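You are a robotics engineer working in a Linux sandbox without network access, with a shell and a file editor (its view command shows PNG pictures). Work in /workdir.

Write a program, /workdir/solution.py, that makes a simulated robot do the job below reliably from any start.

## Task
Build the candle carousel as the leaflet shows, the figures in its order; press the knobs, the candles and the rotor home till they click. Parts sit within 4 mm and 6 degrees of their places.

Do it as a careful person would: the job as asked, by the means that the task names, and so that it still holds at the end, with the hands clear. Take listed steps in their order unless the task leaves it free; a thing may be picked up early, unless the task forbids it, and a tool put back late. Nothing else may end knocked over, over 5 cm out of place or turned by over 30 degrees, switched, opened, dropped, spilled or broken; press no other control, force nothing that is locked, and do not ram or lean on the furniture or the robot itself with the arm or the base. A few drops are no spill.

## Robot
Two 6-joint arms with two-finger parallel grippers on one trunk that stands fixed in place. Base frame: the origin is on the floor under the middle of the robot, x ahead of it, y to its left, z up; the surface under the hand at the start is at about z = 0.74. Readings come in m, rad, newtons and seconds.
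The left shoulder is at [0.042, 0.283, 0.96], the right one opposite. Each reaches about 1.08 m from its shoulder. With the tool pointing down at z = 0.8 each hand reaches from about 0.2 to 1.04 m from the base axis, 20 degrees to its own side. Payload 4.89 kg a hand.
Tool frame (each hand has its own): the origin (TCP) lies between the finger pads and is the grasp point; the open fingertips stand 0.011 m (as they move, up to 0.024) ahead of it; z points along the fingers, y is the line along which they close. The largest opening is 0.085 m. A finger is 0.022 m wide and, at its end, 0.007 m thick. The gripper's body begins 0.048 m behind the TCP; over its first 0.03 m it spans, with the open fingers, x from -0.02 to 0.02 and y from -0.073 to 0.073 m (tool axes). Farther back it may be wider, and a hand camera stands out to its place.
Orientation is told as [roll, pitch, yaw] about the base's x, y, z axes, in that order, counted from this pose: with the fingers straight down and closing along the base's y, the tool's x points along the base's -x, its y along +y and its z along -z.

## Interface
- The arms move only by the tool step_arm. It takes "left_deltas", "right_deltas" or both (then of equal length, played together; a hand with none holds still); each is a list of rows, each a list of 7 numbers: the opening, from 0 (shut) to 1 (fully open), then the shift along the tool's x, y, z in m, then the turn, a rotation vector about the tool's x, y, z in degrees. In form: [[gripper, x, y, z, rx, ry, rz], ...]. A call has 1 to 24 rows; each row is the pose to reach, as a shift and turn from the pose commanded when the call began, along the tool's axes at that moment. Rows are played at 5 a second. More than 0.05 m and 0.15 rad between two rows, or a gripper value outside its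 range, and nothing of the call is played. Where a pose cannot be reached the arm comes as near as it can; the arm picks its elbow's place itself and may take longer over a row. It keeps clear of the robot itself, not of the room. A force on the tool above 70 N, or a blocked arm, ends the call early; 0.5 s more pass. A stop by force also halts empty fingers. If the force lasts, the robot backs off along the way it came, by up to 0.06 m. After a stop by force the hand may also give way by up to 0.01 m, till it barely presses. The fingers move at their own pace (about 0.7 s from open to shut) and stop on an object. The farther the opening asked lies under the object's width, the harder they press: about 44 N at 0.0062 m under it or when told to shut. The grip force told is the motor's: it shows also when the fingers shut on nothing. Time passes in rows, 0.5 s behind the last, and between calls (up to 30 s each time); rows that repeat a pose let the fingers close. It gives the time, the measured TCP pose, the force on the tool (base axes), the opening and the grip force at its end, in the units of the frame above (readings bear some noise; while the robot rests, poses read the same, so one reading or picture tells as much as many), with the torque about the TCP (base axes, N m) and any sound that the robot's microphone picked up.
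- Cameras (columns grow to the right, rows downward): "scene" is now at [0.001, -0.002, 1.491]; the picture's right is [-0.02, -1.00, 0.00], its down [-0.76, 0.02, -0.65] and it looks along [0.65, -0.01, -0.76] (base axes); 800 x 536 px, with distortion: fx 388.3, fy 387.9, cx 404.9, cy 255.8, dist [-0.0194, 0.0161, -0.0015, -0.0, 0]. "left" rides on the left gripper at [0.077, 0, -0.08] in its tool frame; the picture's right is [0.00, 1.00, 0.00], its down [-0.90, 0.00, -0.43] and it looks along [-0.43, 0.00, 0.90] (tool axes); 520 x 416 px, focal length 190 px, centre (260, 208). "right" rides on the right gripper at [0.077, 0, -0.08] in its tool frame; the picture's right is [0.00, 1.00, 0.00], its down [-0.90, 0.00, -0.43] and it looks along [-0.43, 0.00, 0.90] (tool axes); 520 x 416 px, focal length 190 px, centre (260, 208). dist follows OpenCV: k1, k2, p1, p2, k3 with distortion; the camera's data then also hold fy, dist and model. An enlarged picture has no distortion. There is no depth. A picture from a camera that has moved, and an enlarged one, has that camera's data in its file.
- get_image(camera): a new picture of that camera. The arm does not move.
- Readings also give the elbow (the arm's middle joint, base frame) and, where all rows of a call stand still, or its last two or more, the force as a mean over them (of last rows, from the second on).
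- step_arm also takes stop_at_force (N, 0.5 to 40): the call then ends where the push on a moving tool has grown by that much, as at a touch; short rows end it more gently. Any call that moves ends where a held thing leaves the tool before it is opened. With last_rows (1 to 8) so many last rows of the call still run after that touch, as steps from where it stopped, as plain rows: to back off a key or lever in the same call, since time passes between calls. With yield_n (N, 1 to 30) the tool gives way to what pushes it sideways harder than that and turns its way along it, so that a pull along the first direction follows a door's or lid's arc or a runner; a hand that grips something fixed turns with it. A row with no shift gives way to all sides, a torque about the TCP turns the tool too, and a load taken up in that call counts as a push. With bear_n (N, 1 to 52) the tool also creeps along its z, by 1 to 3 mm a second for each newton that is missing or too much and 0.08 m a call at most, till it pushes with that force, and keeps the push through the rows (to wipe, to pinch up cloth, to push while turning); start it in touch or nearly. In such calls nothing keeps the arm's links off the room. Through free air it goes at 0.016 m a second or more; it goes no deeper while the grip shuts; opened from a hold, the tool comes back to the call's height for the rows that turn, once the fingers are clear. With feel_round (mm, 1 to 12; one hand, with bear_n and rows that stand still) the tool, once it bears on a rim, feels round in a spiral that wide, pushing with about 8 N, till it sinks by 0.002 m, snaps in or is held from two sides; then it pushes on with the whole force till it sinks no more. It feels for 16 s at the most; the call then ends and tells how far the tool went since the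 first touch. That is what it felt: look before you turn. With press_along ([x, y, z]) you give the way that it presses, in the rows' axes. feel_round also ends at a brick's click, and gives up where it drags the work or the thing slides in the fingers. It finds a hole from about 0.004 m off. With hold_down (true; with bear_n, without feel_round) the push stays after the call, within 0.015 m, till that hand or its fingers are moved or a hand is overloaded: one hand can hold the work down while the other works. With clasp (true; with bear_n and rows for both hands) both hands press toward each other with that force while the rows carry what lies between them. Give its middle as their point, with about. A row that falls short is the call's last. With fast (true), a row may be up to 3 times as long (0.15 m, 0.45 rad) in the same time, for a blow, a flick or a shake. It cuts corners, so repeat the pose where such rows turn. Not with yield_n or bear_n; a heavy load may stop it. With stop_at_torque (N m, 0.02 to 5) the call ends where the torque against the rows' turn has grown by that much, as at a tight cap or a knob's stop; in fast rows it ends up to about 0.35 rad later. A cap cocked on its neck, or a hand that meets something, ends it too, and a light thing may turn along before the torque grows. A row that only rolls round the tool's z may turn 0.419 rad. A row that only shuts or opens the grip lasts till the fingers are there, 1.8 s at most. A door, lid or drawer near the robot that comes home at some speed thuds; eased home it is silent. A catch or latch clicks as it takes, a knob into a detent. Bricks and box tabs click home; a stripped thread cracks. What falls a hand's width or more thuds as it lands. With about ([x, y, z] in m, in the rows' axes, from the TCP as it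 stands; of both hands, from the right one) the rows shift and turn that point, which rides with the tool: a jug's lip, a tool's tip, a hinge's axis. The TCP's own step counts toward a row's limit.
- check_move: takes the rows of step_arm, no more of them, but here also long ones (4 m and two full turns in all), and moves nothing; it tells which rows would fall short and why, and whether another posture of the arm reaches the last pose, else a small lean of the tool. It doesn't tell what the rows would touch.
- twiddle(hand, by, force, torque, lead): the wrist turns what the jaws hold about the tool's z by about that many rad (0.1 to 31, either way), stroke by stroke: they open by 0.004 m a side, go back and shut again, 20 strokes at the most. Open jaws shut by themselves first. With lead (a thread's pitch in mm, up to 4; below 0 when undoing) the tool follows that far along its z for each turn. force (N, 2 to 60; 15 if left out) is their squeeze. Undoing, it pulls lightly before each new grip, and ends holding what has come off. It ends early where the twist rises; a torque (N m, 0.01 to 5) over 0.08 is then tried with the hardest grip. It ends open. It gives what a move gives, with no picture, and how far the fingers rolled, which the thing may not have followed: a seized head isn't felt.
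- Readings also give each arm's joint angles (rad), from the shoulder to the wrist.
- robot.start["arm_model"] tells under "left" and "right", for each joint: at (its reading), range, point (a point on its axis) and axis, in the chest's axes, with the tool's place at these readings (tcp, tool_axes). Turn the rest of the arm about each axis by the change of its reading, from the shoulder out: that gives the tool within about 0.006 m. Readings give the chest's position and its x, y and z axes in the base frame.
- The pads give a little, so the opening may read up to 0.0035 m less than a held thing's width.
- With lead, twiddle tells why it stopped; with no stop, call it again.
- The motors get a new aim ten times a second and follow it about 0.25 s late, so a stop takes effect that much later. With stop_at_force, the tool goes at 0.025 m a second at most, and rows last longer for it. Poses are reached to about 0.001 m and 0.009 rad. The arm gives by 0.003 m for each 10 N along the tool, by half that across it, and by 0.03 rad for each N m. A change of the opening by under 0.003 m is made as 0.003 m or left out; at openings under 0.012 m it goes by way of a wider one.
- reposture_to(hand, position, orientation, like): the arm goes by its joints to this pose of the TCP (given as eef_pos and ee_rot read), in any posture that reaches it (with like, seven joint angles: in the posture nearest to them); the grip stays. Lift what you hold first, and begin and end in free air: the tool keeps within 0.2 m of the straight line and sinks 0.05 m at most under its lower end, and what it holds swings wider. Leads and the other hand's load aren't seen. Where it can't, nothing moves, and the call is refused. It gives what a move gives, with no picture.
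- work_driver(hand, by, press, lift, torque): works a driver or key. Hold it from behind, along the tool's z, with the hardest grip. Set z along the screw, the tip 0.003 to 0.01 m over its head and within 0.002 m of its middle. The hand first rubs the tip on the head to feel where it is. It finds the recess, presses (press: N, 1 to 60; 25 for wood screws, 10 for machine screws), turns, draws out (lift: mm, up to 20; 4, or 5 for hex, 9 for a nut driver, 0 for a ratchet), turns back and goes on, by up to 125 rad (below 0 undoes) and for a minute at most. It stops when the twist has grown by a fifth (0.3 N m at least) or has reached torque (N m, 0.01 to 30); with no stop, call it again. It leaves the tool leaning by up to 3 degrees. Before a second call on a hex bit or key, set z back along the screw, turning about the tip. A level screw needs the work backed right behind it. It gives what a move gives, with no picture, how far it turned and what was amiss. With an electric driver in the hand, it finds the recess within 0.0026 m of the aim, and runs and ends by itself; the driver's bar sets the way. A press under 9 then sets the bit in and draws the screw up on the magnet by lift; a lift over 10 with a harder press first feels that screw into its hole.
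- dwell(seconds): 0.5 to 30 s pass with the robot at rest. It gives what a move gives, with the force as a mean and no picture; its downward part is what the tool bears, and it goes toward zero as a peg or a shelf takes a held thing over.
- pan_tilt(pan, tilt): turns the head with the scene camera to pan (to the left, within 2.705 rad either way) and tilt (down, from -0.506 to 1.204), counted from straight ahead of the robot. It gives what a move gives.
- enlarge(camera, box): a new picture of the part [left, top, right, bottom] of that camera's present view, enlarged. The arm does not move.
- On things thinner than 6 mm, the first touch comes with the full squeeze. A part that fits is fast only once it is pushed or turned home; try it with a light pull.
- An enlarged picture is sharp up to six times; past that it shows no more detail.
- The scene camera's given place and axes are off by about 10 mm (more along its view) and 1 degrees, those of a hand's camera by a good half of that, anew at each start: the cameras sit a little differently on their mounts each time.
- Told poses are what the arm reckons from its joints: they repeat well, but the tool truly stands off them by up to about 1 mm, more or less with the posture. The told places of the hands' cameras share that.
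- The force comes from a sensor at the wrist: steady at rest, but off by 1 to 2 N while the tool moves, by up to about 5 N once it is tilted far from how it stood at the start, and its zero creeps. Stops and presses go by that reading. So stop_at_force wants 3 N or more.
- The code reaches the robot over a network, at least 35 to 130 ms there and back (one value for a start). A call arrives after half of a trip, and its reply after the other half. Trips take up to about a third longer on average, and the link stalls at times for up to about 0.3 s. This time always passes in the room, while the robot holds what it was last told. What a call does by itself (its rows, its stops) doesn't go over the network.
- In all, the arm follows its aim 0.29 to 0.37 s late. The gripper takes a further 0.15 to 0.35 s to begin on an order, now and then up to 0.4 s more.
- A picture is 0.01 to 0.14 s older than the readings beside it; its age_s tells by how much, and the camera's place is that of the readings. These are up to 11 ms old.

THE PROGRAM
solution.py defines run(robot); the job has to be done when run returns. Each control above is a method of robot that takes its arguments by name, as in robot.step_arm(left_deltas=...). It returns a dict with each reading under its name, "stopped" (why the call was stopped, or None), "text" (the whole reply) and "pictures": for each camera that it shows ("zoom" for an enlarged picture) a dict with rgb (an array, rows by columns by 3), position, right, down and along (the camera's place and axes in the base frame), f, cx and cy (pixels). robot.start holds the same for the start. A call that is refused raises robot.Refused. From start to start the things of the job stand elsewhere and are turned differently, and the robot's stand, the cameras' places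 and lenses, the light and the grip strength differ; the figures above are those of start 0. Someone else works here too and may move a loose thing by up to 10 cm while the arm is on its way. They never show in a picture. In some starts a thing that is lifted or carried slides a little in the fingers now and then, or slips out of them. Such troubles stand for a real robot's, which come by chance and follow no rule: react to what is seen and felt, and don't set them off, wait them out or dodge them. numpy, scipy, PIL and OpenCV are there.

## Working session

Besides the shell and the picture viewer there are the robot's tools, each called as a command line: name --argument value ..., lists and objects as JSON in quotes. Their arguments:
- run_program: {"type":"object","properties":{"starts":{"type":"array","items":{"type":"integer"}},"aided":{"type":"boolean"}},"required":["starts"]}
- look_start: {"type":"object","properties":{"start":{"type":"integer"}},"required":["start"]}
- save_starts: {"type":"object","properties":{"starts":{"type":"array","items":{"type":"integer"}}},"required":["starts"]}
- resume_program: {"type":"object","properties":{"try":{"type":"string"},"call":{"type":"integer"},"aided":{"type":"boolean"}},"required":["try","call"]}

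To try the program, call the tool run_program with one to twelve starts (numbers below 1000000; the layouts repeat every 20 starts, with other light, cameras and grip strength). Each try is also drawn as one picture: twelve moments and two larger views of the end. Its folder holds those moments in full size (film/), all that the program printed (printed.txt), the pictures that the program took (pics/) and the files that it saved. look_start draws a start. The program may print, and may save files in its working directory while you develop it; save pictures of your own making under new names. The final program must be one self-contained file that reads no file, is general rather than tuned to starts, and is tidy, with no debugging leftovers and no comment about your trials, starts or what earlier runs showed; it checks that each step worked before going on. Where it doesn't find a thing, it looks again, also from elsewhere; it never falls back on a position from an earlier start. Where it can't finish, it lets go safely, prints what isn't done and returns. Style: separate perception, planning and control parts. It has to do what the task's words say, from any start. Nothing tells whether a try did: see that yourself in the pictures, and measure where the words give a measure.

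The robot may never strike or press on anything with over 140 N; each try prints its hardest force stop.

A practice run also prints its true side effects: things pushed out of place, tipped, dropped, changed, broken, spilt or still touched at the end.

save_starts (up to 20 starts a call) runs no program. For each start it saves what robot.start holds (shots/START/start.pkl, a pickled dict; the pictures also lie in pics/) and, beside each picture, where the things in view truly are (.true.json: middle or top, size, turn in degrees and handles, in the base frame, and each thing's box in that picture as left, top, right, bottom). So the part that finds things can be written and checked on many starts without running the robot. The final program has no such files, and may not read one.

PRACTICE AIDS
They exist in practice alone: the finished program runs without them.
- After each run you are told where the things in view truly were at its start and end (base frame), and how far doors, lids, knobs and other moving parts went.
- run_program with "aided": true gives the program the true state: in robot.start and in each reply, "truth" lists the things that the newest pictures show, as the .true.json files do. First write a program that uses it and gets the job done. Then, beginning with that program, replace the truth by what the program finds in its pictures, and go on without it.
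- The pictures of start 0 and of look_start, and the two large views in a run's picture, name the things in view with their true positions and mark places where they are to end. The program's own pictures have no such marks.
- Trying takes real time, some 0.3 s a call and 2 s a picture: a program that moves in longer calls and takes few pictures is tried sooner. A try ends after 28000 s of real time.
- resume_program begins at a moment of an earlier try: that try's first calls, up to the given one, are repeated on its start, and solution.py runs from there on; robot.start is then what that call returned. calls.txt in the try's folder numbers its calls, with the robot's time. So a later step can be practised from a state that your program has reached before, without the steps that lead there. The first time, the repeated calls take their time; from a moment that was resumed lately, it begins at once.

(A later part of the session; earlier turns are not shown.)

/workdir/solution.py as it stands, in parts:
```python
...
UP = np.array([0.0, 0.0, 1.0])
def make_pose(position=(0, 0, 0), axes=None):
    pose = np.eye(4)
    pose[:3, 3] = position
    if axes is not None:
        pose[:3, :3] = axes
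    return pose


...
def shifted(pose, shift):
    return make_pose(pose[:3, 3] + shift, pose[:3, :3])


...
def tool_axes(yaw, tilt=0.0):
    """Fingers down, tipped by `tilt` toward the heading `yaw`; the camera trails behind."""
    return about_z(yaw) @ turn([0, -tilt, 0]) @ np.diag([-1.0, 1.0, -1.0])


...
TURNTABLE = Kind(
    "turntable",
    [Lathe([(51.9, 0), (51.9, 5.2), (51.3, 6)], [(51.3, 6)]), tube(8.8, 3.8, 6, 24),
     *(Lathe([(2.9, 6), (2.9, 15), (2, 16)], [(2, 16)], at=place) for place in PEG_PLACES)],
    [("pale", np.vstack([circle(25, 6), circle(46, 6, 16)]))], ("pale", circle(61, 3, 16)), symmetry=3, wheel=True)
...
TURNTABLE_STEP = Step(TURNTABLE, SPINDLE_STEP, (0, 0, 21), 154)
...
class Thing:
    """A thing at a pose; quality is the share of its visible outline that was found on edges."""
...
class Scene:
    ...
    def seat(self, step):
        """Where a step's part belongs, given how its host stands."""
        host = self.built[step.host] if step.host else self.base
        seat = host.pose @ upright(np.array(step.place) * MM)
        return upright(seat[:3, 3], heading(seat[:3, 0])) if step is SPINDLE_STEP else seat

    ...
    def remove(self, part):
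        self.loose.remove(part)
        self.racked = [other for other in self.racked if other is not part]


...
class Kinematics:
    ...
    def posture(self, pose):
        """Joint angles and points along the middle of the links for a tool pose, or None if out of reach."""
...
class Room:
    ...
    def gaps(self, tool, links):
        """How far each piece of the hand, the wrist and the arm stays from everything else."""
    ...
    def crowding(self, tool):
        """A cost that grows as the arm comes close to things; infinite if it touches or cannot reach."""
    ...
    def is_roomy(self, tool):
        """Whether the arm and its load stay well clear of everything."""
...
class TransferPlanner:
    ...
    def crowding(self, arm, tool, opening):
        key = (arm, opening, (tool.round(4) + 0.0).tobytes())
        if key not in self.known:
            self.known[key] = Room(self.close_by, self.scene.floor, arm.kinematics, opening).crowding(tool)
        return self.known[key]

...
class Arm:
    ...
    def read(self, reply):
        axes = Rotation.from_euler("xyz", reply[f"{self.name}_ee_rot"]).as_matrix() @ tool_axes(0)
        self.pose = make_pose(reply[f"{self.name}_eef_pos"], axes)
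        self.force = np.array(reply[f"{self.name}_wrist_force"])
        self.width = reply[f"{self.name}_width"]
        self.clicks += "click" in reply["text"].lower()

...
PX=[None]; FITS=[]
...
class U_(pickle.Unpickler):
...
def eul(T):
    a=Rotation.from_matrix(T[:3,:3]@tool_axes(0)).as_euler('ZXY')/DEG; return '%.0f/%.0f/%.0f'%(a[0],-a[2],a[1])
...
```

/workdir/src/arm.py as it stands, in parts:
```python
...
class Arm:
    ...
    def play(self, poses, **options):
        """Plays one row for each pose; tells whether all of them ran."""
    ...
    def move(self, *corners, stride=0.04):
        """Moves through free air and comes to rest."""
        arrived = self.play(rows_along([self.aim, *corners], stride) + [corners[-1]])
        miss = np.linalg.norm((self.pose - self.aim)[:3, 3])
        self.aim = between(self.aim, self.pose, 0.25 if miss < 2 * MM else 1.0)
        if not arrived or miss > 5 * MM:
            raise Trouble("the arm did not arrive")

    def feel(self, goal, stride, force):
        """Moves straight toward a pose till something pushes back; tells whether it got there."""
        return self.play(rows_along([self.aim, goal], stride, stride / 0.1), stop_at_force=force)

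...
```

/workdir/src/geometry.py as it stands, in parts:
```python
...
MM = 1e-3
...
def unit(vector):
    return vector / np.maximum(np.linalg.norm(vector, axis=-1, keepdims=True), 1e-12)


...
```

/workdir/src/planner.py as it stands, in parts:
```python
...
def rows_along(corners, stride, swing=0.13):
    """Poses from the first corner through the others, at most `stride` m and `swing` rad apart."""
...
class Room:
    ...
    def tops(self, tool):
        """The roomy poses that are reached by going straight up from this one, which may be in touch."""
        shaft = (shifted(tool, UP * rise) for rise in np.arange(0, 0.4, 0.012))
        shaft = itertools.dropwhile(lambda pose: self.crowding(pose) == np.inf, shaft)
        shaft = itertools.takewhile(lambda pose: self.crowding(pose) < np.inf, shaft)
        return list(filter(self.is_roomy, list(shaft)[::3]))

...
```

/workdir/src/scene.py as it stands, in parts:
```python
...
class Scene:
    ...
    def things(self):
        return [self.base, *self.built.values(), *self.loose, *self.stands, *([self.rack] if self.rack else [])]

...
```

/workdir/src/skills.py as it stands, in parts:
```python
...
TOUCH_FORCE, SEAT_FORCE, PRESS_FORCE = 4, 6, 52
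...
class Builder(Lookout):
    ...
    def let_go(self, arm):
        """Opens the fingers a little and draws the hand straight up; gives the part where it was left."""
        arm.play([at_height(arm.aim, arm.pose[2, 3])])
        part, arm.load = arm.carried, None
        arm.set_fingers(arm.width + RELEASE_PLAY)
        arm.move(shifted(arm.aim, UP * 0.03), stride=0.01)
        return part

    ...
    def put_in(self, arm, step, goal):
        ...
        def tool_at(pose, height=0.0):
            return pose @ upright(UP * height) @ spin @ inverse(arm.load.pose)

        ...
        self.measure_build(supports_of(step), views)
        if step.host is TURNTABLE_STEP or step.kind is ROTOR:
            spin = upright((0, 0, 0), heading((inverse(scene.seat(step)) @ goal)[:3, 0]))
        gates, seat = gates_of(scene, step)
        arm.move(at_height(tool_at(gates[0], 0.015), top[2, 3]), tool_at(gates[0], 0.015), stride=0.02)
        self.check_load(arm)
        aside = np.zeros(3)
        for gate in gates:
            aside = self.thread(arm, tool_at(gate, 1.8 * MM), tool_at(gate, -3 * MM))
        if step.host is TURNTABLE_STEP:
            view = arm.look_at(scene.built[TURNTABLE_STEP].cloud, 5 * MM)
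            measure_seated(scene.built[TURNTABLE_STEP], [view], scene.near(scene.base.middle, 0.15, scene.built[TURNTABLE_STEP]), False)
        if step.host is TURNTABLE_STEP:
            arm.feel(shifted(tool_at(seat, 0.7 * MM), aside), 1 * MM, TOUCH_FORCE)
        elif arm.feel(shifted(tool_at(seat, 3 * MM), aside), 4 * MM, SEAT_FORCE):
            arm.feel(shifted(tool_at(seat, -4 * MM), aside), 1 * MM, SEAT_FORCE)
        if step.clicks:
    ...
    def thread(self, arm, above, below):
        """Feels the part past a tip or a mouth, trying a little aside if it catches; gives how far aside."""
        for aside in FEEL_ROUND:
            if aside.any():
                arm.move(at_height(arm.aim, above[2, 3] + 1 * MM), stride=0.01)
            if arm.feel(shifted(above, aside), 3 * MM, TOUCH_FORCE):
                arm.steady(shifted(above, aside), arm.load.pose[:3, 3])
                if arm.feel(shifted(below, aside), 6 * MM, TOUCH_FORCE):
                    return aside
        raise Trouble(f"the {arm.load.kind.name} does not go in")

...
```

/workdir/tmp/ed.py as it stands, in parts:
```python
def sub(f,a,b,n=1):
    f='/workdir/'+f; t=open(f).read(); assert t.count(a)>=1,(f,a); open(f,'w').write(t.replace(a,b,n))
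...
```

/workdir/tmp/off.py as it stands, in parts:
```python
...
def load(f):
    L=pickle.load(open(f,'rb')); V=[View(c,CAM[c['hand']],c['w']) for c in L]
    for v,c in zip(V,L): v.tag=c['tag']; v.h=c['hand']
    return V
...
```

```bash
cd /workdir; cat src/search.py; tail -25 runs/015_start6/full.txt | cut -c1-200; echo; tail -12 runs/015_start9/full.txt | cut -c1-200
```

```text
from vision import *
# ======================================================================================
# Perception, part 2: searching the table for things.
# ======================================================================================

TABLE_HEIGHT = 0.74
WORK_AREA = np.array([(0.2, -0.75), (1.15, 0.75)])


def table_grid(area, spacing, height):
    xs, ys = (np.arange(low, high, spacing) for low, high in area.T)
    return np.stack(np.meshgrid(xs, ys, [height], indexing="ij"), axis=-1)[:, :, 0]


def table_tone(views):
    """The commonest tone in the middle of the table."""
    grid = table_grid(np.array([(0.35, -0.45), (0.85, 0.45)]), 0.01, TABLE_HEIGHT)
    pixels = [view.project(grid) for view in views]
    tones = np.vstack([tone_of(lookup(view.rgb, at[view.shows(at)])) for view, at in zip(views, pixels)])
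    tone = np.median(tones, axis=0)
    for _ in range(6):
        tone = np.median(tones[np.all(np.abs(tones - tone) < (0.4, 0.08, 0.1), axis=1)], axis=0)
    return tone


def colour_sums(name, points, views):
    """How much of a colour the views see at each point, and how many of them see the point."""
    total, count = np.zeros((2, *points.shape[:-1]), np.float32)
    for view in views:
        pixels = view.project(points)
        seen = view.shows(pixels)
        seen[seen] = lookup(view.masked, pixels[seen]) == 0
        total[seen] += lookup(view.colour(name), pixels[seen])
        count += seen
    return total, count


def colour_scores(kind, poses, views):
    """How well the colours fit a thing of this kind at each pose: 1 at best, 0 on the bare table."""
    def share(name, points):
        world = (points * MM) @ poses[:, :3, :3].transpose(0, 2, 1) + poses[:, None, :3, 3]
        total, count = colour_sums(name, world, views)
        return total / (count + 0.06 * np.sqrt(len(views))), count > 0

    marks = np.mean([share(*mark)[0].mean(axis=1) for mark in kind.marks], axis=0)
    spill, seen = share(*kind.margins)
    return marks - spill.sum(axis=1) / np.maximum(seen.sum(axis=1), 1)


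@functools.lru_cache
def lying_pose(kind):
    """How a round part lies on its side: its top toward x, its middle over the origin."""
    weight = np.average(kind.cloud[:, 2], weights=np.hypot(*kind.cloud[:, :2].T)) * UP
    choices = [turn([0, angle * DEG, 0]) for angle in np.arange(80, 110, 0.25)]
    axes = max(choices, key=lambda axes: ((kind.cloud - weight) @ axes[2]).min())
    return make_pose(-(axes @ kind.middle) * (1, 1, 0) - UP * (kind.cloud @ axes[2]).min(), axes)


def resting_poses(kind, lying, spacing):
    """The ways in which a thing can rest with its middle over the origin."""
    if lying:
        count = int(np.clip(np.pi * kind.height / spacing, 16, 72))
        return np.array([upright((0, 0, 0), yaw) @ lying_pose(kind) for yaw in np.arange(count) * 2 * np.pi / count])
    period = 2 * np.pi / max(kind.symmetry, 1)
    count = int(period * kind.radius / spacing / 1.5) if kind.symmetry and not kind.wheel else 1
    return np.array([upright((0, 0, 0), yaw) for yaw in np.arange(count) * period / count])


def candidates(kind, lying, views, floor, area=WORK_AREA, limit=6):
    """The places where the colours look most like a thing of this kind, as (score, pose), best first."""
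    spacing = np.clip(kind.radius / 10, 3 * MM, 20 * MM)
    rests = resting_poses(kind, lying, spacing)
    marks, margins = (transform(rests[0], points * MM) for _, points in (kind.marks[0], kind.margins))
    core, rim = (points[np.hypot(*points[:, :2].T).argmin()] for points in (marks, margins))
    grid = table_grid(area, spacing, floor)
    total, count = colour_sums(kind.marks[0][0], grid + UP * core[2], views)
    inside = ndimage.maximum_filter(total / (count + 0.1), 2 * round(np.hypot(*core[:2]) / spacing) + 1)
    outside = ndimage.minimum_filter(total / (count + 0.1), 2 * round(np.hypot(*rim[:2]) / spacing) + 5)
    spots = grid[inside - outside > 0.3]
    if not len(spots):
        return []
    poses = np.tile(rests, (len(spots), 1, 1, 1))
    poses[:, :, :3, 3] += spots[:, None]
    poses = poses.reshape(-1, 4, 4)
    scores = np.concatenate([colour_scores(kind, chunk, views) for chunk in np.array_split(poses, len(poses) // 4000 + 1)])
    middles, found = poses[:, :3, :3] @ kind.middle + poses[:, :3, 3], []
    while len(found) < limit and scores.max() > 0.1:
        best = scores.argmax()
        found.append((scores[best], poses[best]))
        scores[np.linalg.norm(middles - middles[best], axis=1) < max(kind.radius, kind.height / 2 * lying, 15 * MM)] = 0
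    return found


def lies(pose):
    return lean_of(pose) > 45 * DEG


def aligned(kind, pose, views, reach, others=(), turn_known=True):
    """The pose slid over the table by up to `reach`, and turned, till its outline lies on edges."""
    step, middle = reach / 3, transform(pose, kind.middle)
    slides = [(row, 3) for row in shifts((step, 0, 0), (0, step, 0))]
    if not (kind.symmetry or lies(pose)):
        return best_aligned(kind, pose_grid(pose, *slides), views, step, others)[1]
    swing = min(step / max(kind.radius, kind.height / 2), 8 * DEG)
    sweep = (turns(pose, middle, UP * swing)[0], 3)
    pose = best_aligned(kind, pose_grid(pose, *slides, sweep), views, step, others)[1]
    if kind.wheel and not turn_known:
        sweep = (np.r_[0, 0, 0, UP * 2.5 * DEG], 4)
        starts = [pose @ upright((0, 0, 0), yaw) for yaw in np.arange(0, 2 * np.pi / kind.symmetry, 22.5 * DEG)]
        slides = [(row / 2, 1) for row, _ in slides]
        pose = max((best_aligned(kind, pose_grid(start, *slides, sweep), views, step, others) for start in starts),
                   key=lambda found: found[0])[1]
    return pose


def table_freedom(thing, reach):
    """How a thing that rests on a level surface may be off."""
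    freedom = shifts((reach, 0, 0), (0, reach, 0), (0, 0, 1.2 * MM))
    if thing.kind.symmetry or lies(thing.pose):
        freedom = np.vstack([freedom, turns(thing.pose, thing.middle, UP * 10 * DEG)])
    return freedom


def sharpen(thing, views, reach, others=(), turn_known=True):
    """Measures a resting thing that is within `reach` of where it is thought to be."""
    start = Thing(thing.kind, aligned(thing.kind, thing.pose, views, reach, others, turn_known))
    return fit(start, views, table_freedom(start, reach), slack=reach / 2, others=others)


def nearest_turn(thing, pose):
    """Of the poses in which a thing looks the same, the one that is turned most like this pose."""
    yaw = heading((inverse(thing.pose) @ pose)[:3, 0])
    return thing.pose @ upright((0, 0, 0), yaw - wrap(yaw, 2 * np.pi / thing.kind.symmetry))


def find_base(cameras, views):
    """Finds the base and uses it to correct the cameras' mounts."""
    for camera in cameras:
        camera.table_tone = table_tone([view for view in views if view.camera is camera])
    for _, rough in candidates(BASE, False, views, TABLE_HEIGHT, limit=3):
        sightings = []
        for camera in cameras:
            own = [view for view in views if view.camera is camera]
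            camera.correction = np.eye(4)
            base = Thing(BASE, aligned(BASE, rough, own, 18 * MM, turn_known=False))
            for slack in (12 * MM, 4 * MM):
                base = calibrate(own, base, slack, 0.3 * MM)
            sightings += [(view, base) for view in own if view.shows(view.project(base.middle))]
        for _, seen in sightings:
            seen.pose = nearest_turn(seen, base.pose)
        base = calibrate(views, base, 3 * MM, 0.3 * MM, sightings)
        if base.quality > 0.7:
            return base
    return None


def recalibrate(views, base):
    """Corrects a camera's mount anew, from close views of the base."""
    sightings = []
    for view in views:
        sweeps = [(row, 4) for row in shifts(*np.eye(3) * 3 * MM)]
        start = Thing(BASE, best_aligned(BASE, pose_grid(base.pose, *sweeps), [view], 3 * MM)[1])
        seen = fit(start, [view], np.diag([0.005] * 3 + [0.02] * 3), slack=3 * MM)
        if seen.quality > 0.7:
            sightings.append((view, seen))
    return calibrate(views, base, 2 * MM, 2 * MM, sightings)


def table_top(views, floor):
    """A grid over the table's plane, and which of its points are on the table."""
    grid = table_grid(WORK_AREA + [(-0.1, -0.25), (0.1, 0.25)], 5 * MM, floor)
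    total, count = colour_sums("table", grid, views)
    labels, _ = ndimage.label(ndimage.binary_opening(total > 0.6 * count + 0.1, iterations=2))
    bare = labels == np.bincount(labels[labels > 0]).argmax()
    hull = cv2.convexHull(cv2.findNonZero(bare.astype(np.uint8)))
    return grid, cv2.fillConvexPoly(np.zeros(bare.shape, np.uint8), hull, 1) > 0


def find_stands(views, grid, on_table):
    """The leaflet stands: oblongs of paper on the table, with a sheet that leans one way or the other."""
    total, count = colour_sums("paper", grid, views)
    paper = ndimage.binary_opening(ndimage.binary_fill_holes((total > 0.6 * count) & on_table), np.ones((9, 9)))
    found, stands = [], []
    for contour in cv2.findContours(paper.astype(np.uint8), cv2.RETR_EXTERNAL, cv2.CHAIN_APPROX_NONE)[0]:
        columns, rows = cv2.approxPolyDP(contour, 2.5, True)[:, 0].T
        corners = grid[rows, columns]
        for start, end in zip(corners, np.roll(corners, 1, axis=0)):
            if np.linalg.norm(end - start) < 0.15:
                continue
            for corner, other, side in itertools.product((start, end), (start, end), (-1, 1)):
                along = unit(other - corner)
                middle = corner + STAND_PLATE.half[1] * along + STAND_PLATE.half[0] * side * np.cross(UP, along)
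                pose = upright(middle, heading(along) + np.pi / 2)
                covered = STAND_PLATE.distance(transform(inverse(pose), grid[::3, ::3])) < 1 * MM
                if along.any() and covered.any() and paper[::3, ::3][covered].mean() > 0.6:
                    found += [sharpen(Thing(STAND, pose @ upright((0, 0, 0), half)), views, 15 * MM)
                              for half in (0, np.pi)]
    for stand in sorted(found, key=lambda stand: -stand.quality):
        if stand.quality > 0.65 and all(np.linalg.norm(stand.middle - other.middle) > 0.4 for other in stands):
            stands.append(stand)
    return stands


def find_part(kind, views, floor, postures, area=WORK_AREA, others=(), tries=3):
    """The likeliest thing of this kind that rests on the table in one of the postures (lying or not)."""
    found = []
    for lying in postures:
        for _, rough in candidates(kind, lying, views, floor, area, tries):
            ends = (0, np.pi) if lying else (0,)
            middle = make_pose(transform(rough, kind.middle))
            for yaw in ends:
                pose = middle @ upright((0, 0, 0), yaw) @ inverse(middle) @ rough
                thing = sharpen(Thing(kind, pose), views, max(6 * MM, kind.radius / 7), others, turn_known=False)
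                found.append((likeness(thing, views), thing))
    score, thing = max(found, key=lambda pair: pair[0], default=(0, None))
    return thing if score > 0.25 else None


def likeness(thing, views):
    return thing.quality * colour_scores(thing.kind, thing.pose[None], views)[0]


def find_clutter(views, grid, on_table):
    """Points that fill whatever else stands on the table: no view sees the table's colour through them."""
    total, count = colour_sums("table", grid + UP * 3 * MM, views)
    covered = ndimage.binary_opening((total < 0.35 * count) & ndimage.binary_erosion(on_table, iterations=3))
    layer, points = grid[::2, ::2][covered[::2, ::2]] + UP * 3 * MM, [np.zeros((0, 3))]
    for _ in range(20):
        points.append(layer)
        layer = layer + UP * 15 * MM
        total, count = colour_sums("table", layer, views)
        layer = layer[total < 0.35 * count]
    return np.vstack([*points, *(each + UP * 12 * MM for each in points)])
[144]   fit#31 refined turntable q0.57 [ 0.1 -0.6 -1.1 -1.2 -0.3  0. ]
[145]   play 5 4 True F [-0.7  0.7  0.3] w18.0 err [-0.  -0.3  0. ] part [  0.   -1.5 200.2]
[146]   play 1  True F [-0.4  0.7  0.3] w18.0 err [-0.  -0.5  0.1] part [  0.1  -1.5 200.2]
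[147]   play 1  True F [-0.3  0.7  0.5] w18.0 err [ 0.1  0.3 -0.1] part [  0.3  -0.5 200. ]
[148]   play 1  True F [-0.5  0.9  0.4] w18.0 err [ 0.1 -0.1  0. ] part [  0.2  -1.4 200.2]
[149]   play 1 4 True F [-0.2  0.6  0.6] w18.0 err [ 0.1  0.5 -0.3] part [  0.1  -0.7 195.1]
[150]   play 6 4 True F [-0.5  0.7  0.5] w18.0 err [ 0.8  0.3 -0.4] part [  0.5  -1.2 179.8]
[151]   play 1  True F [-0.5  0.8  0.4] w18.0 err [ 1.3  0.5 -0.6] part [  0.5  -1.2 179.7]
[152]   play 1  True F [-0.2  0.4  0.5] w18.0 err [ 0.5  0.7 -0.7] part [ -0.7  -1.2 179.7]
[153]   play 1  True F [-0.6  0.9  0.2] w18.0 err [ 0.  -0.1 -0.3] part [ -0.8  -2.1 180.3]
[154]   play 1  True F [-0.1  0.9  0.2] w18.0 err [ 0.6  0.2 -0.5] part [  0.2  -1.4 180. ]
[155]   play 1  True F [-0.5  1.2  0.1] w18.0 err [ 0.6  0.1 -0.6] part [  0.   -1.5 180. ]
[156]   play 1 4 True F [-0.5  0.6  0.4] w18.0 err [ 0.3 -0.1 -0.4] part [  0.1  -1.6 175. ]
[158]   play 32 6 True F [0.1 1.3 0.7] w18.0 err [ 0.3  0.1 -0.1] part [ 0.  -1.5 47.3]
[159]   play 8 6 False F [0.4 1.  1.9] w18.0 err [0.3 0.8 0. ] part [ 0.1 -0.7 45. ]
[160]   play 1  True F [0.1 1.  1.6] w18.0 err [0.3 0.7 0. ] part [ 0.  -0.9 45. ]
Trouble there is no clear route
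~~~~^^^^^^^^^^^^^^^^^^^^^^^^^^^^^^^^^^^^^^^^^^^^^^^^^^^^^^^^^^^^^
  File "solution.py", line 1811, in look_over
    self.travel(arm, first)
    ~~~~~~~~~~~^^^^^^^^^^^^
  File "solution.py", line 1765, in travel
    raise Trouble("there is no clear route")
<run_path>.Trouble: there is no clear route


[154]   play 32 6 True F [-1.8 -0.3  1.1] w18.1 err [-0.2  0.3  0.1] part [-0.7  0.5 47.5]
[155]   play 8 6 False F [-1.7 -0.2  2.8] w18.1 err [0.1 0.  0. ] part [-0.9  0.2 45.2]
[156]   play 1  True F [-1.8 -0.2  2.5] w18.1 err [-0.  0.  0.] part [-0.9  0.3 45.2]
Trouble there is no clear route
~~~~^^^^^^^^^^^^^^^^^^^^^^^^^^^^^^^^^^^^^^^^^^^^^^^^^^^^^^^^^^^^^
  File "solution.py", line 1811, in look_over
    self.travel(arm, first)
    ~~~~~~~~~~~^^^^^^^^^^^^
  File "solution.py", line 1765, in travel
    raise Trouble("there is no clear route")
<run_path>.Trouble: there is no clear route
```

```bash
cd /workdir; grep -n -A60 "STEP 1" runs/015_start3/full.txt | cut -c1-170 | tail -40; cat tmp/lg.py tmp/calls.py tmp/pp.py tmp/ed.py
```

```text
23:[90] STEP 1 spindle 
24-[90]  plan spindle left pick -79/30/0 place -82/30/0 cost 0.4 
25-[94]   fit#12 sharpen spindle q0.83 [ 1.1 -1.2 -0.3  0.   0.   0. ]
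26-[94]   fit#13 measure_resting spindle q0.85 [ 0.3 -0.5  0.1 -0.3 -0.2  0. ]
27-[97]   fit#14 take spindle q0.88 [-0.3  0.4 -0.1  0.   0.   0. ]
28-[97]   fit#15 take spindle q0.86 [-0.1  0.1 -0.   0.   0.   0. ]
29-[99]   fit#16 measure_gripped spindle q0.88 [ 0.9 -0.6  0.   0.  -0.2 -0. ]
30-[100]   play 6 12 True F [-1.4  0.6  0.9] w6.0 err [ 0.1 -0.4  0. ] part [-305.7 -102.6   28.5]
31-[106]   fit#17 sharpen base q0.93 [ 0.1  0.   0.4 -0.  -0.  -0. ]
32-[106]   fit#18 measure_seated bearing q0.86 [-0. -0.  0.  0.  0. -0.]
33-[108]   fit#19 refined spindle q0.92 [ 0.3  0.1 -0.   0.  -0.1  0. ]
34-[108]   fit#20 refined spindle q0.91 [ 0.3  0.2 -0.1  0.5 -0.   0. ]
35-[109]   play 5 4 True F [-1.1  0.5  0.8] w6.0 err [-0.  -0.   0.1] part [ 0.2  0.8 38.3]
36-[110]   play 1 4 True F [-1.   0.1  4.1] w6.0 err [-0.1  0.2  1.1] part [ 0.1  1.2 34.5]
37-[111]   play 2 6 False F [-0.7  0.2  3.7] w6.0 err [-0.2  0.3  0. ] part [ 0.2  1.  34.5]
38-Trouble the spindle does not go down
39-*k)
40-  File "solution.py", line 2007, in build
41-    self.put_in(transfer.arm, step, transfer.goal)
42-    ~~~~~~~~~~~^^^^^^^^^^^^^^^^^^^^^^^^^^^^^^^^^^^
43-  File "solution.py", line 1968, in put_in
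44-    raise Trouble(f"the {step.kind.name} does not go down")
45-<run_path>.Trouble: the spindle does not go down
46-
import sys,os; os.environ['OMP_NUM_THREADS']='1'; os.environ['OPENBLAS_NUM_THREADS']='1'
sys.path.insert(0,'/workdir/src')
from planner import *
import pickle,time,glob,json
np.set_printoptions(precision=2,suppress=True,linewidth=190)
KINDS={k.name:k for k in list(globals().values()) if isinstance(k,Kind)}
def rundir(s): return sorted(glob.glob('/workdir/runs/%s*'%s))[-1] if not os.path.isdir('/workdir/runs/'+s) else '/workdir/runs/'+s
def getlog(s): d=rundir(s); L=pickle.load(open(d+'/log.pkl','rb')); L['dir']=d; return L
def picfile(d,n):
    f=glob.glob(d+'/pics/%03d_*.png'%n); return f[0] if f else None
def picture(L,n): return cv2.imdecode(L['pics'][n],1) if 'pics' in L else cv2.imread(sorted(glob.glob(L['dir']+'/pics/*_zoom.png'))[[e[0] for e in L['log'] if e[1]=='enlarge'].index(n)])
def mkview(L,r,cam=None):
    if cam is None:
        cam=Camera.__new__(Camera); cam.mount=r['mount']; cam.correction=r['corr'].copy(); cam.table_tone=r['tone']
    v=View(dict(r['pic'],rgb=picture(L,r['n'])[...,::-1].copy()),cam,r['opening'],r['load'] and Thing(KINDS[r['load'][0]],r['load'][1])); v.n=r['n']; return v
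def getfit(L,i):
    F=L['fits'][i]; return F,[mkview(L,r) for r in F['views']],Thing(KINDS[F['kind']],F['pose'],F['q']),[Thing(KINDS[k],p) for k,p in F['others']]
def overlay(v,things,scale=1,others=(),text=''):
    im=cv2.resize(v.rgb[...,::-1],None,fx=scale,fy=scale,interpolation=cv2.INTER_CUBIC).copy()
    for t in things:
        P,T=v.outline(t.kind,t.pose,others)
        if not len(P): continue
        W=transform(t.pose,P); uv=v.project(W); _,g,c=v.match(W,T@t.pose[:3,:3].T,2)
        for p,ok in zip(uv,(c>.5)&(abs(g)<1.3)): cv2.circle(im,tuple(np.round(((p+.5)*scale-.5)*8).astype(int)),8,(0,255,0) if ok else (255,0,255),-1,cv2.LINE_AA,3)
    cv2.putText(im,text,(4,16),0,.5,(255,255,0),2)
    return im
def sheet(ims,cols,f='/workdir/tmp/a.png'):
    h=max(i.shape[0] for i in ims); w=max(i.shape[1] for i in ims); M=np.zeros((-(-len(ims)//cols)*h,min(cols,len(ims))*w,3),np.uint8)
    for k,i in enumerate(ims): M[k//cols*h:k//cols*h+i.shape[0],k%cols*w:k%cols*w+i.shape[1]]=i
    cv2.imwrite(f,M)
def vec(T): return np.r_[T[:3,3]*1000,turn_vector(T[:3,:3])/DEG]
def dvec(a,b): return np.r_[(b[:3,3]-a[:3,3])*1000,turn_vector(b[:3,:3]@a[:3,:3].T)/DEG]
if __name__=='__main__' and len(sys.argv)>2 and sys.argv[0].endswith('lg.py'):
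    L=getlog(sys.argv[1]); ims=[]
    for a in sys.argv[2:]:
        i,*w=a.split(':'); F,V,t,o=getfit(L,int(i))
        for k,v in enumerate(V):
            if not w or str(k) in w[0]: ims.append(overlay(v,[t],1,o,'#%s %s %s q%.2f n%d'%(i,F['who'],F['kind'],F['q'],v.n)))
    sheet(ims,3 if len(ims)!=4 else 2)
import pickle,numpy as np,sys
np.set_printoptions(precision=3,suppress=True,linewidth=200)
L=pickle.load(open('/workdir/runs/%s/log.pkl'%sys.argv[1],'rb')); lo,hi=int(sys.argv[2]),int(sys.argv[3])
for n,name,kw,r in L['log']:
    if lo<=n<=hi and name=='step_arm':
        h=[k for k in kw if k.endswith('deltas')][0].split('_')[0]
        print(n,h,len(kw[h+'_deltas']),'t%.1f'%r['t'],np.round(r[h+'_eef_pos'],4),np.round(np.degrees(r[h+'_ee_rot']),1),'F',np.round(r[h+'_wrist_force'],1),'w%.1f'%(r[h+'_width']*1e3),'last',np.round(kw[h+'_deltas'][-1],3),(r['stopped'] or '')[:60])
    elif lo<=n<=hi and name!='enlarge': print(n,name,kw,r['stopped'])
exec(open('/workdir/tmp/lg.py').read().split("if __name__")[0])
L=getlog(sys.argv[1]); lo,hi=int(sys.argv[2]),int(sys.argv[3]); sc=float(sys.argv[4]) if len(sys.argv)>4 else .75
ims=[]
for n in sorted(L['pics']):
    if lo<=n<=hi:
        im=cv2.resize(picture(L,n),None,fx=sc,fy=sc,interpolation=cv2.INTER_AREA); e=[x for x in L['log'] if x[0]==n][0]
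        cv2.putText(im,'n%d %s'%(n,e[2].get('camera')),(4,16),0,.5,(255,255,0),2); ims.append(im)
sheet(ims,int(sys.argv[5]) if len(sys.argv)>5 else 4)
def sub(f,a,b,n=1):
    f='/workdir/'+f; t=open(f).read(); assert t.count(a)>=1,(f,a); open(f,'w').write(t.replace(a,b,n))
def redef(f,start,end,new):
    """replace from the line starting with `start` up to (not including) `end` (None: EOF)"""
    f='/workdir/'+f; t=open(f).read(); i=t.index(start); j=t.index(end,i+1) if end else len(t); open(f,'w').write(t[:i]+new+t[j:])
```

```bash
cd /workdir; cat > tmp/st.py <<'EOF'
# offline: exec the dev build and load a state pickle
import os,sys; os.environ['OMP_NUM_THREADS']='1'
import types
M=types.ModuleType('<run_path>'); sys.modules['<run_path>']=M
exec(compile(open('/workdir/solution.py').read(),'solution.py','exec'),M.__dict__)
globals().update({k:v for k,v in M.__dict__.items() if not k.startswith('__')})
class _PX: n=0; last=None
PX[0]=_PX()
def state(run,i):
    return U_(open('/workdir/runs/%s/state_%s.pkl'%(run,i),'rb')).load()[1]
def getlog(s): return pickle.load(open('/workdir/runs/%s/log.pkl'%s,'rb'))
def pose_at(L,n,name):
    r=[e for e in L['log'] if e[0]<=n and e[1]!='enlarge'][-1][3]
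    return make_pose(r[name+'_eef_pos'],Rotation.from_euler('xyz',r[name+'_ee_rot']).as_matrix()@tool_axes(0))
EOF
cat > tmp/q1.py <<'EOF'
exec(open('/workdir/tmp/st.py').read())
w=state('015_start6',2); L=getlog('015_start6'); s=w.scene
print([ (e[0],e[1]) for e in L['log'][-4:]])
for a in w.arms:
    T=pose_at(L,1000,a.name); print(a.name,T[:3,3]*1000,eul(T))
tt=[p for p in s.loose if p.kind is TURNTABLE][0]; s.remove(tt); s.built[TURNTABLE_STEP]=Thing(TURNTABLE,s.seat(TURNTABLE_STEP))
a=min(w.arms,key=lambda a:pose_at(L,1000,a.name)[2,3]); T=pose_at(L,1000,a.name); a.opening=0.025
room=w.room(a)
for h in np.arange(0,.3,.012):
    P=shifted(T,UP*h); g=room.gaps(P,a.kinematics.posture(P)[1]); print('%.0f'%(h*1000),'%.1f'%room.crowding(P),room.is_roomy(P),g*1000)
EOF
python tmp/q1.py
```

```text
[(159, 'step_arm'), (160, 'step_arm'), (161, 'step_arm'), (162, 'step_arm')]
right [ 380.1 -619.9 1199.9] 0/-0/-0
left [491.1 -89.7 846.6] -74/42/-0
0 3.5 False [ 10.6   5.5  87.7  82.2   2.    8.    3.3  25.8   1.    7.    2.8  25.1  26.4 169.3]
12 inf False [  9.5  14.4  95.7  81.    0.9   6.9   2.4  24.6   0.1   5.8   1.7  23.8  31.9 181.3]
24 inf False [  8.3  23.3  94.5  80.    0.1   5.8   2.1  23.4   0.    4.7   0.6  22.6  40.3 193.3]
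36 inf False [  7.2  32.2  93.3  79.2   0.    4.6   0.9  22.3   0.    3.6   0.7  21.5  49.2 205.3]
48 inf False [  9.1  42.1  92.2  80.1   0.    3.4   0.   21.2   0.    2.4   0.   20.5  58.1 217.3]
60 inf False [ 18.   52.9  91.1  82.8   0.    2.4   0.   24.1   0.    1.3   0.   23.4  67.  229.3]
72 inf False [ 26.9  64.1  90.3  87.    0.    1.4   1.1  30.9   0.    0.1   0.4  30.3  75.9 241.3]
84 inf False [ 35.8  75.6  90.9  92.6   0.    0.3   8.8  38.6   0.    0.    8.4  38.1  84.8 253.3]
96 inf False [ 44.7  87.2  93.2  99.4   0.    0.1  17.2  46.5   0.    0.   16.9  46.1  93.7 265.3]
108 inf False [ 53.6  98.9  96.9 107.1   0.    0.3  25.7  54.7   0.    0.   25.4  54.3 102.6 277.3]
120 0.0 True [  62.9  110.7  101.8  115.5 1000.  1000.    35.4   63.9 1000.  1000.    35.2   63.5  111.5  289.3]
132 0.0 True [  73.1  122.5  107.9  124.4 1000.  1000.    46.2   73.9 1000.  1000.    46.    73.5  120.4  301.3]
144 0.0 True [  83.7  134.3  114.9  133.3 1000.  1000.    57.5   84.4 1000.  1000.    57.3   84.1  129.4  313.3]
156 0.0 True [  94.7  146.1  122.7  142.2 1000.  1000.    69.    95.3 1000.  1000.    68.9   95.   138.8  325.3]
168 0.0 True [ 105.9  157.9  131.1  151.1 1000.  1000.    80.7  106.4 1000.  1000.    80.5  106.1  148.6  337.3]
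180 0.0 True [ 307.8  365.1  277.4  313.7 1000.  1000.   287.2  307.7 1000.  1000.   287.1  307.6 7812.5  349.3]
192 0.0 True [ 319.8  377.1  289.4  325.7 1000.  1000.   299.2  319.7 1000.  1000.   299.1  319.6 7800.5  361.3]
204 0.0 True [ 331.8  389.1  301.4  337.7 1000.  1000.   311.2  331.7 1000.  1000.   311.1  331.6 7788.5  373.3]
216 0.0 True [ 343.8  401.1  313.4  349.7 1000.  1000.   323.2  343.7 1000.  1000.   323.1  343.6 7776.5  385.3]
228 0.0 True [ 355.8  413.1  325.4  361.7 1000.  1000.   335.2  355.7 1000.  1000.   335.1  355.6 7764.5  397.3]
240 0.0 True [ 367.8  425.1  337.4  373.7 1000.  1000.   347.2  367.7 1000.  1000.   347.1  367.6 7752.6  409.3]
252 0.0 True [ 379.8  437.1  349.4  385.7 1000.  1000.   359.2  379.7 1000.  1000.   359.1  379.6 7740.6  421.3]
264 0.0 True [ 391.8  449.1  361.4  397.7 1000.  1000.   371.2  391.7 1000.  1000.   371.1  391.6 7728.6  433.3]
276 0.0 True [ 403.8  461.1  373.4  409.7 1000.  1000.   383.2  403.7 1000.  1000.   383.1  403.6 7716.6  445.3]
288 0.0 True [ 415.8  473.1  385.4  421.7 1000.  1000.   395.2  415.7 1000.  1000.   395.1  415.6 7704.6  457.3]
```

```bash
cd /workdir; cat > tmp/e.py <<'EOF'
exec(open('/workdir/tmp/ed.py').read())
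sub('src/planner.py','''        """The roomy poses that are reached by going straight up from this one, which may be in touch."""
        shaft = (shifted(tool, UP * rise) for rise in np.arange(0, 0.4, 0.012))
        shaft = itertools.dropwhile(lambda pose: self.crowding(pose) == np.inf, shaft)''','''        """The roomy poses that are reached by going straight up from this one, which may be among things."""
        shaft = (shifted(tool, UP * rise) for rise in np.arange(0, 0.4, 0.012))
        shaft = itertools.dropwhile(lambda pose: not self.is_roomy(pose), shaft)''')
sub('src/arm.py','''        return self.play(rows_along([self.aim, goal], stride, stride / 0.1), stop_at_force=force)''','''        before, way = self.force, unit((goal - self.aim)[:3, 3])
        arrived = self.play(rows_along([self.aim, goal], stride, stride / 0.1), stop_at_force=force)
        return arrived and (before - self.force) @ way < force / 2''')
sub('src/skills.py','''        """Opens the fingers a little and draws the hand straight up; gives the part where it was left."""''','''        """Opens the fingers a little and draws the hand off; gives the part where it was left."""''')
sub('src/skills.py','''        arm.move(shifted(arm.aim, UP * 0.03), stride=0.01)
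        return part''','''        arm.move(shifted(arm.aim, -0.06 * arm.aim[:3, 2] if part.kind is TURNTABLE else UP * 0.03), stride=0.01)
        return part''')
sub('src/skills.py','''            aside = self.thread(arm, tool_at(gate, 1.8 * MM), tool_at(gate, -3 * MM))''','''            aside = self.thread(arm, tool_at(gate, 1.8 * MM), tool_at(gate, -4 * MM))''')
sub('src/skills.py','''shifted(below, aside), 6 * MM, TOUCH_FORCE)''','''shifted(below, aside), 8 * MM, TOUCH_FORCE)''')
EOF
python tmp/e.py; grep -n "STEP\|built" runs/015_start{2,6,9}/full.txt | cut -c1-150; grep -A75 "STEP 1" runs/015_start2/full.txt | grep play | cut -c1-120 | head -50
```

```text
runs/015_start2/full.txt:3:[59] STEP 0 bearing 
runs/015_start2/full.txt:52:[120]  built bearing [0.2 0.3 0. ] lean 0.2
runs/015_start2/full.txt:53:[120] STEP 1 spindle 
runs/015_start2/full.txt:79:[160]  built spindle [-0.2 -0.9  0. ] lean 0.2
runs/015_start2/full.txt:80:[160] STEP 2 turntable 
runs/015_start6/full.txt:3:[59] STEP 0 bearing 
runs/015_start6/full.txt:27:[95]  built bearing [ 0.1 -0.3 -0. ] lean 0.3
runs/015_start6/full.txt:28:[95] STEP 1 spindle 
runs/015_start6/full.txt:48:[126]  built spindle [-0.3 -0.9  0. ] lean 0.0
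runs/015_start6/full.txt:49:[126] STEP 2 turntable 
runs/015_start9/full.txt:3:[59] STEP 0 bearing 
runs/015_start9/full.txt:27:[95]  built bearing [-0.5  0.4  0. ] lean 0.2
runs/015_start9/full.txt:28:[95] STEP 1 spindle 
runs/015_start9/full.txt:48:[126]  built spindle [ 0.4 -0.6  0. ] lean 0.0
runs/015_start9/full.txt:49:[126] STEP 2 turntable 
[133]   play 6 12 True F [ 0.2 -0.2 -1.1] w5.6 err [ 0.4 -0.6  0.1] part [-119.1 -399.    30.1]
[142]   play 5 4 True F [ 0.1 -0.3 -0.2] w5.6 err [ 0.8 -0.   0.4] part [ 0.8 -0.4 38.7]
[143]   play 1  True F [ 0.3 -0.5 -0.2] w5.6 err [ 0.5 -0.   0.4] part [ 0.5  0.4 38.5]
[144]   play 1 4 False F [0.  0.  0.2] w5.6 err [ 0. -0.  0.] part [ 0.4  0.6 36.2]
[145]   play 2  True F [ 0.2 -0.1 -0.7] w5.6 err [ 0.1 -0.  -0.2] part [ 0.4  0.5 39.1]
[146]   play 1 4 True F [ 0.4 -0.6 -0.5] w5.6 err [ 0.8 -0.2 -0.4] part [ 1.1 -1.6 37.9]
[147]   play 1  True F [ 0.3 -0.5 -0.6] w5.6 err [ 0.3 -0.1 -0.7] part [ 1.  -0.4 37.7]
[148]   play 1  True F [ 0.4 -0.6 -0.6] w5.6 err [ 0.4 -0.2  0.1] part [ 0.9 -0.8 38.7]
[149]   play 1 4 True F [ 0.2 -0.4 -0.4] w5.6 err [ 0. -0.  0.] part [ 1.  -0.8 33.5]
[150]   play 2 6 True F [ 0.4  0.3 -0.6] w5.6 err [-0.2  0.1  0. ] part [ 1.  -0.5 26.5]
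[151]   play 8 6 False F [ 0.2 -0.1  0.8] w5.6 err [-0.1 -0.1  0. ] part [ 0.9 -0.7 23.2]
[152]   play 1  True F [ 0.2 -0.2  0.8] w5.6 err [-0.1 -0.1  0. ] part [ 0.9 -0.7 23.2]
[174]   play 6 12 True F [ 1.6  0.  -1.1] w18.0 err [ 0.5 -0.4 -0.4] part [264.    8.3  26.3]
[183]   play 5 4 True F [0.4 0.4 0. ] w18.0 err [0.4 0.4 0.3] part [ -0.3   0.3 200.6]
[184]   play 1  True F [0.3 0.3 0.1] w18.0 err [0.7 0.5 0.4] part [ -0.4   0.3 200.6]
[185]   play 1  True F [1.2 0.6 0. ] w18.0 err [-0.  -0.3  0.4] part [ -1.7   0.9 200.4]
[186]   play 1  True F [1.3 0.4 0.3] w18.0 err [-0.4  0.2  0.3] part [ -0.8   1.2 200.3]
[187]   play 1  True F [ 0.4 -0.1  0. ] w18.0 err [0.4 0.1 0.1] part [ -0.6   0.1 200.1]
[188]   play 1  True F [ 0.4 -0.1  0. ] w18.0 err [0.7 0.1 0. ] part [ -0.6   0.2 200.1]
[189]   play 1 4 False F [0.7 0.3 1.3] w18.0 err [0.9 0.3 0.1] part [ -0.3  -0.  198.9]
[190]   play 2  True F [0.6 0.3 0. ] w18.0 err [-0.1  0.3 -0.6] part [ -0.7   0.9 200.7]
[191]   play 1 4 True F [0.3 0.4 0.4] w18.0 err [ 0.6  0.1 -0.4] part [ -0.1  -1.1 199.9]
[192]   play 1  True F [ 0.4  0.9 -0.1] w18.0 err [0.2 0.2 0.2] part [ -0.3  -0.2 200.6]
[193]   play 1 4 True F [1. 0. 0.] w18.0 err [-0.1  0.4 -0.2] part [ -0.   -0.4 195.3]
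[194]   play 6 4 True F [0.7 0.2 0.5] w18.0 err [0.1 0.3 0.2] part [ -0.7  -0.4 180.5]
[195]   play 1 4 True F [0.3 0.3 0.1] w18.0 err [-0.1  0.5 -0.2] part [ -0.6  -0.1 175.3]
[197]   play 32 6 True F [0.5 0.3 0.3] w18.0 err [-0.1  0.7  0.3] part [-0.1  0.  47.8]
[198]   play 8 6 False F [0.1 1.5 2.4] w18.0 err [-0.3  0.8  0. ] part [-0.   0.5 45. ]
[199]   play 1  True F [0.3 1.2 2.4] w18.0 err [-0.3  0.8  0.1] part [-0.1  0.5 45.1]
```

```bash
cd /workdir; ./mk "DEV['resume']=('015_start6',2)"; head -5 runs/015_start6/calls.txt; sed -n 126,129p runs/015_start6/calls.txt
```

```text
2109 lines
1 3.3 s step_arm
2 4.7 s step_arm
3 7.0 s step_arm
4 7.0 s enlarge
5 7.1 s enlarge
126 191.7 s enlarge
127 196.6 s step_arm
128 196.6 s enlarge
129 197.9 s step_arm
```

resume_program --try "015_start6" --call 126

```text
start 6: the program ran to its end; ended at 490 s after 216 calls; force stops 0; side effects: none; picture: runs/016_start6/film.png
truly, at the start (base frame, m): carousel base middle [0.495, -0.097, 0.756], turned 1.0 degrees; spindle bearing middle [0.674, -0.152, 0.749], turned -130.0 degrees; carousel spindle middle [0.774, -0.296, 0.832], turned 96.0 degrees; carousel turntable middle [0.52, 0.137, 0.752], turned -52.0 degrees; wooden fir middle [0.635, -0.205, 0.766], turned 148.0 degrees; wooden snowman middle [0.853, -0.379, 0.763], turned 61.0 degrees; wooden gnome middle [0.931, -0.341, 0.766], turned -23.0 degrees; carousel post middle [0.766, -0.227, 0.819], turned 96.0 degrees; carousel post middle [0.781, -0.365, 0.819], turned 96.0 degrees; carousel crossbar middle [0.715, -0.054, 0.745], turned 5.0 degrees; post knob middle [0.626, -0.304, 0.749], turned 21.0 degrees; post knob middle [0.717, -0.165, 0.749], turned 109.0 degrees;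 carousel rotor middle [0.759, 0.093, 0.761], turned 90.0 degrees; carousel candle middle [0.715, -0.233, 0.778], turned 96.0 degrees; carousel candle middle [0.72, -0.279, 0.778], turned 96.0 degrees; carousel candle middle [0.725, -0.324, 0.778], turned 96.0 degrees
truly, at the end (base frame, m): carousel base middle [0.495, -0.097, 0.756], turned 1.0 degrees; spindle bearing middle [0.495, -0.098, 0.767], turned -127.0 degrees; carousel spindle middle [0.495, -0.092, 0.85], turned 90.0 degrees; carousel turntable middle [0.495, -0.097, 0.796], turned -34.0 degrees; wooden fir middle [0.531, -0.097, 0.817], turned 68.0 degrees; wooden snowman middle [0.479, -0.063, 0.812], turned -122.0 degrees; wooden gnome middle [0.475, -0.125, 0.819], turned -26.0 degrees; carousel post middle [0.743, -0.204, 0.819], turned 93.0 degrees; carousel post middle [0.75, -0.342, 0.819], turned 93.0 degrees; carousel crossbar middle [0.715, -0.054, 0.745], turned 5.0 degrees; post knob middle [0.626, -0.304, 0.749], turned 21.0 degrees; post knob middle [0.717, -0.165, 0.749], turned 109.0 degrees; carousel rotor middle [0.759, 0.093, 0.761], turned 90.0 degrees; carousel candle middle [0.692, -0.206, 0.778], turned 92.0 degrees; carousel candle middle [0.694, -0.252, 0.778], turned 92.0 degrees; carousel candle middle [0.696, -0.298, 0.778], turned 92.0 degrees
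Trouble the post is not where it was
    raise Trouble("missing " + " ".join(kind.name for kind in worker.scene.wanted))
<run_path>.Trouble: missing post

real 286 s, calls 342
```

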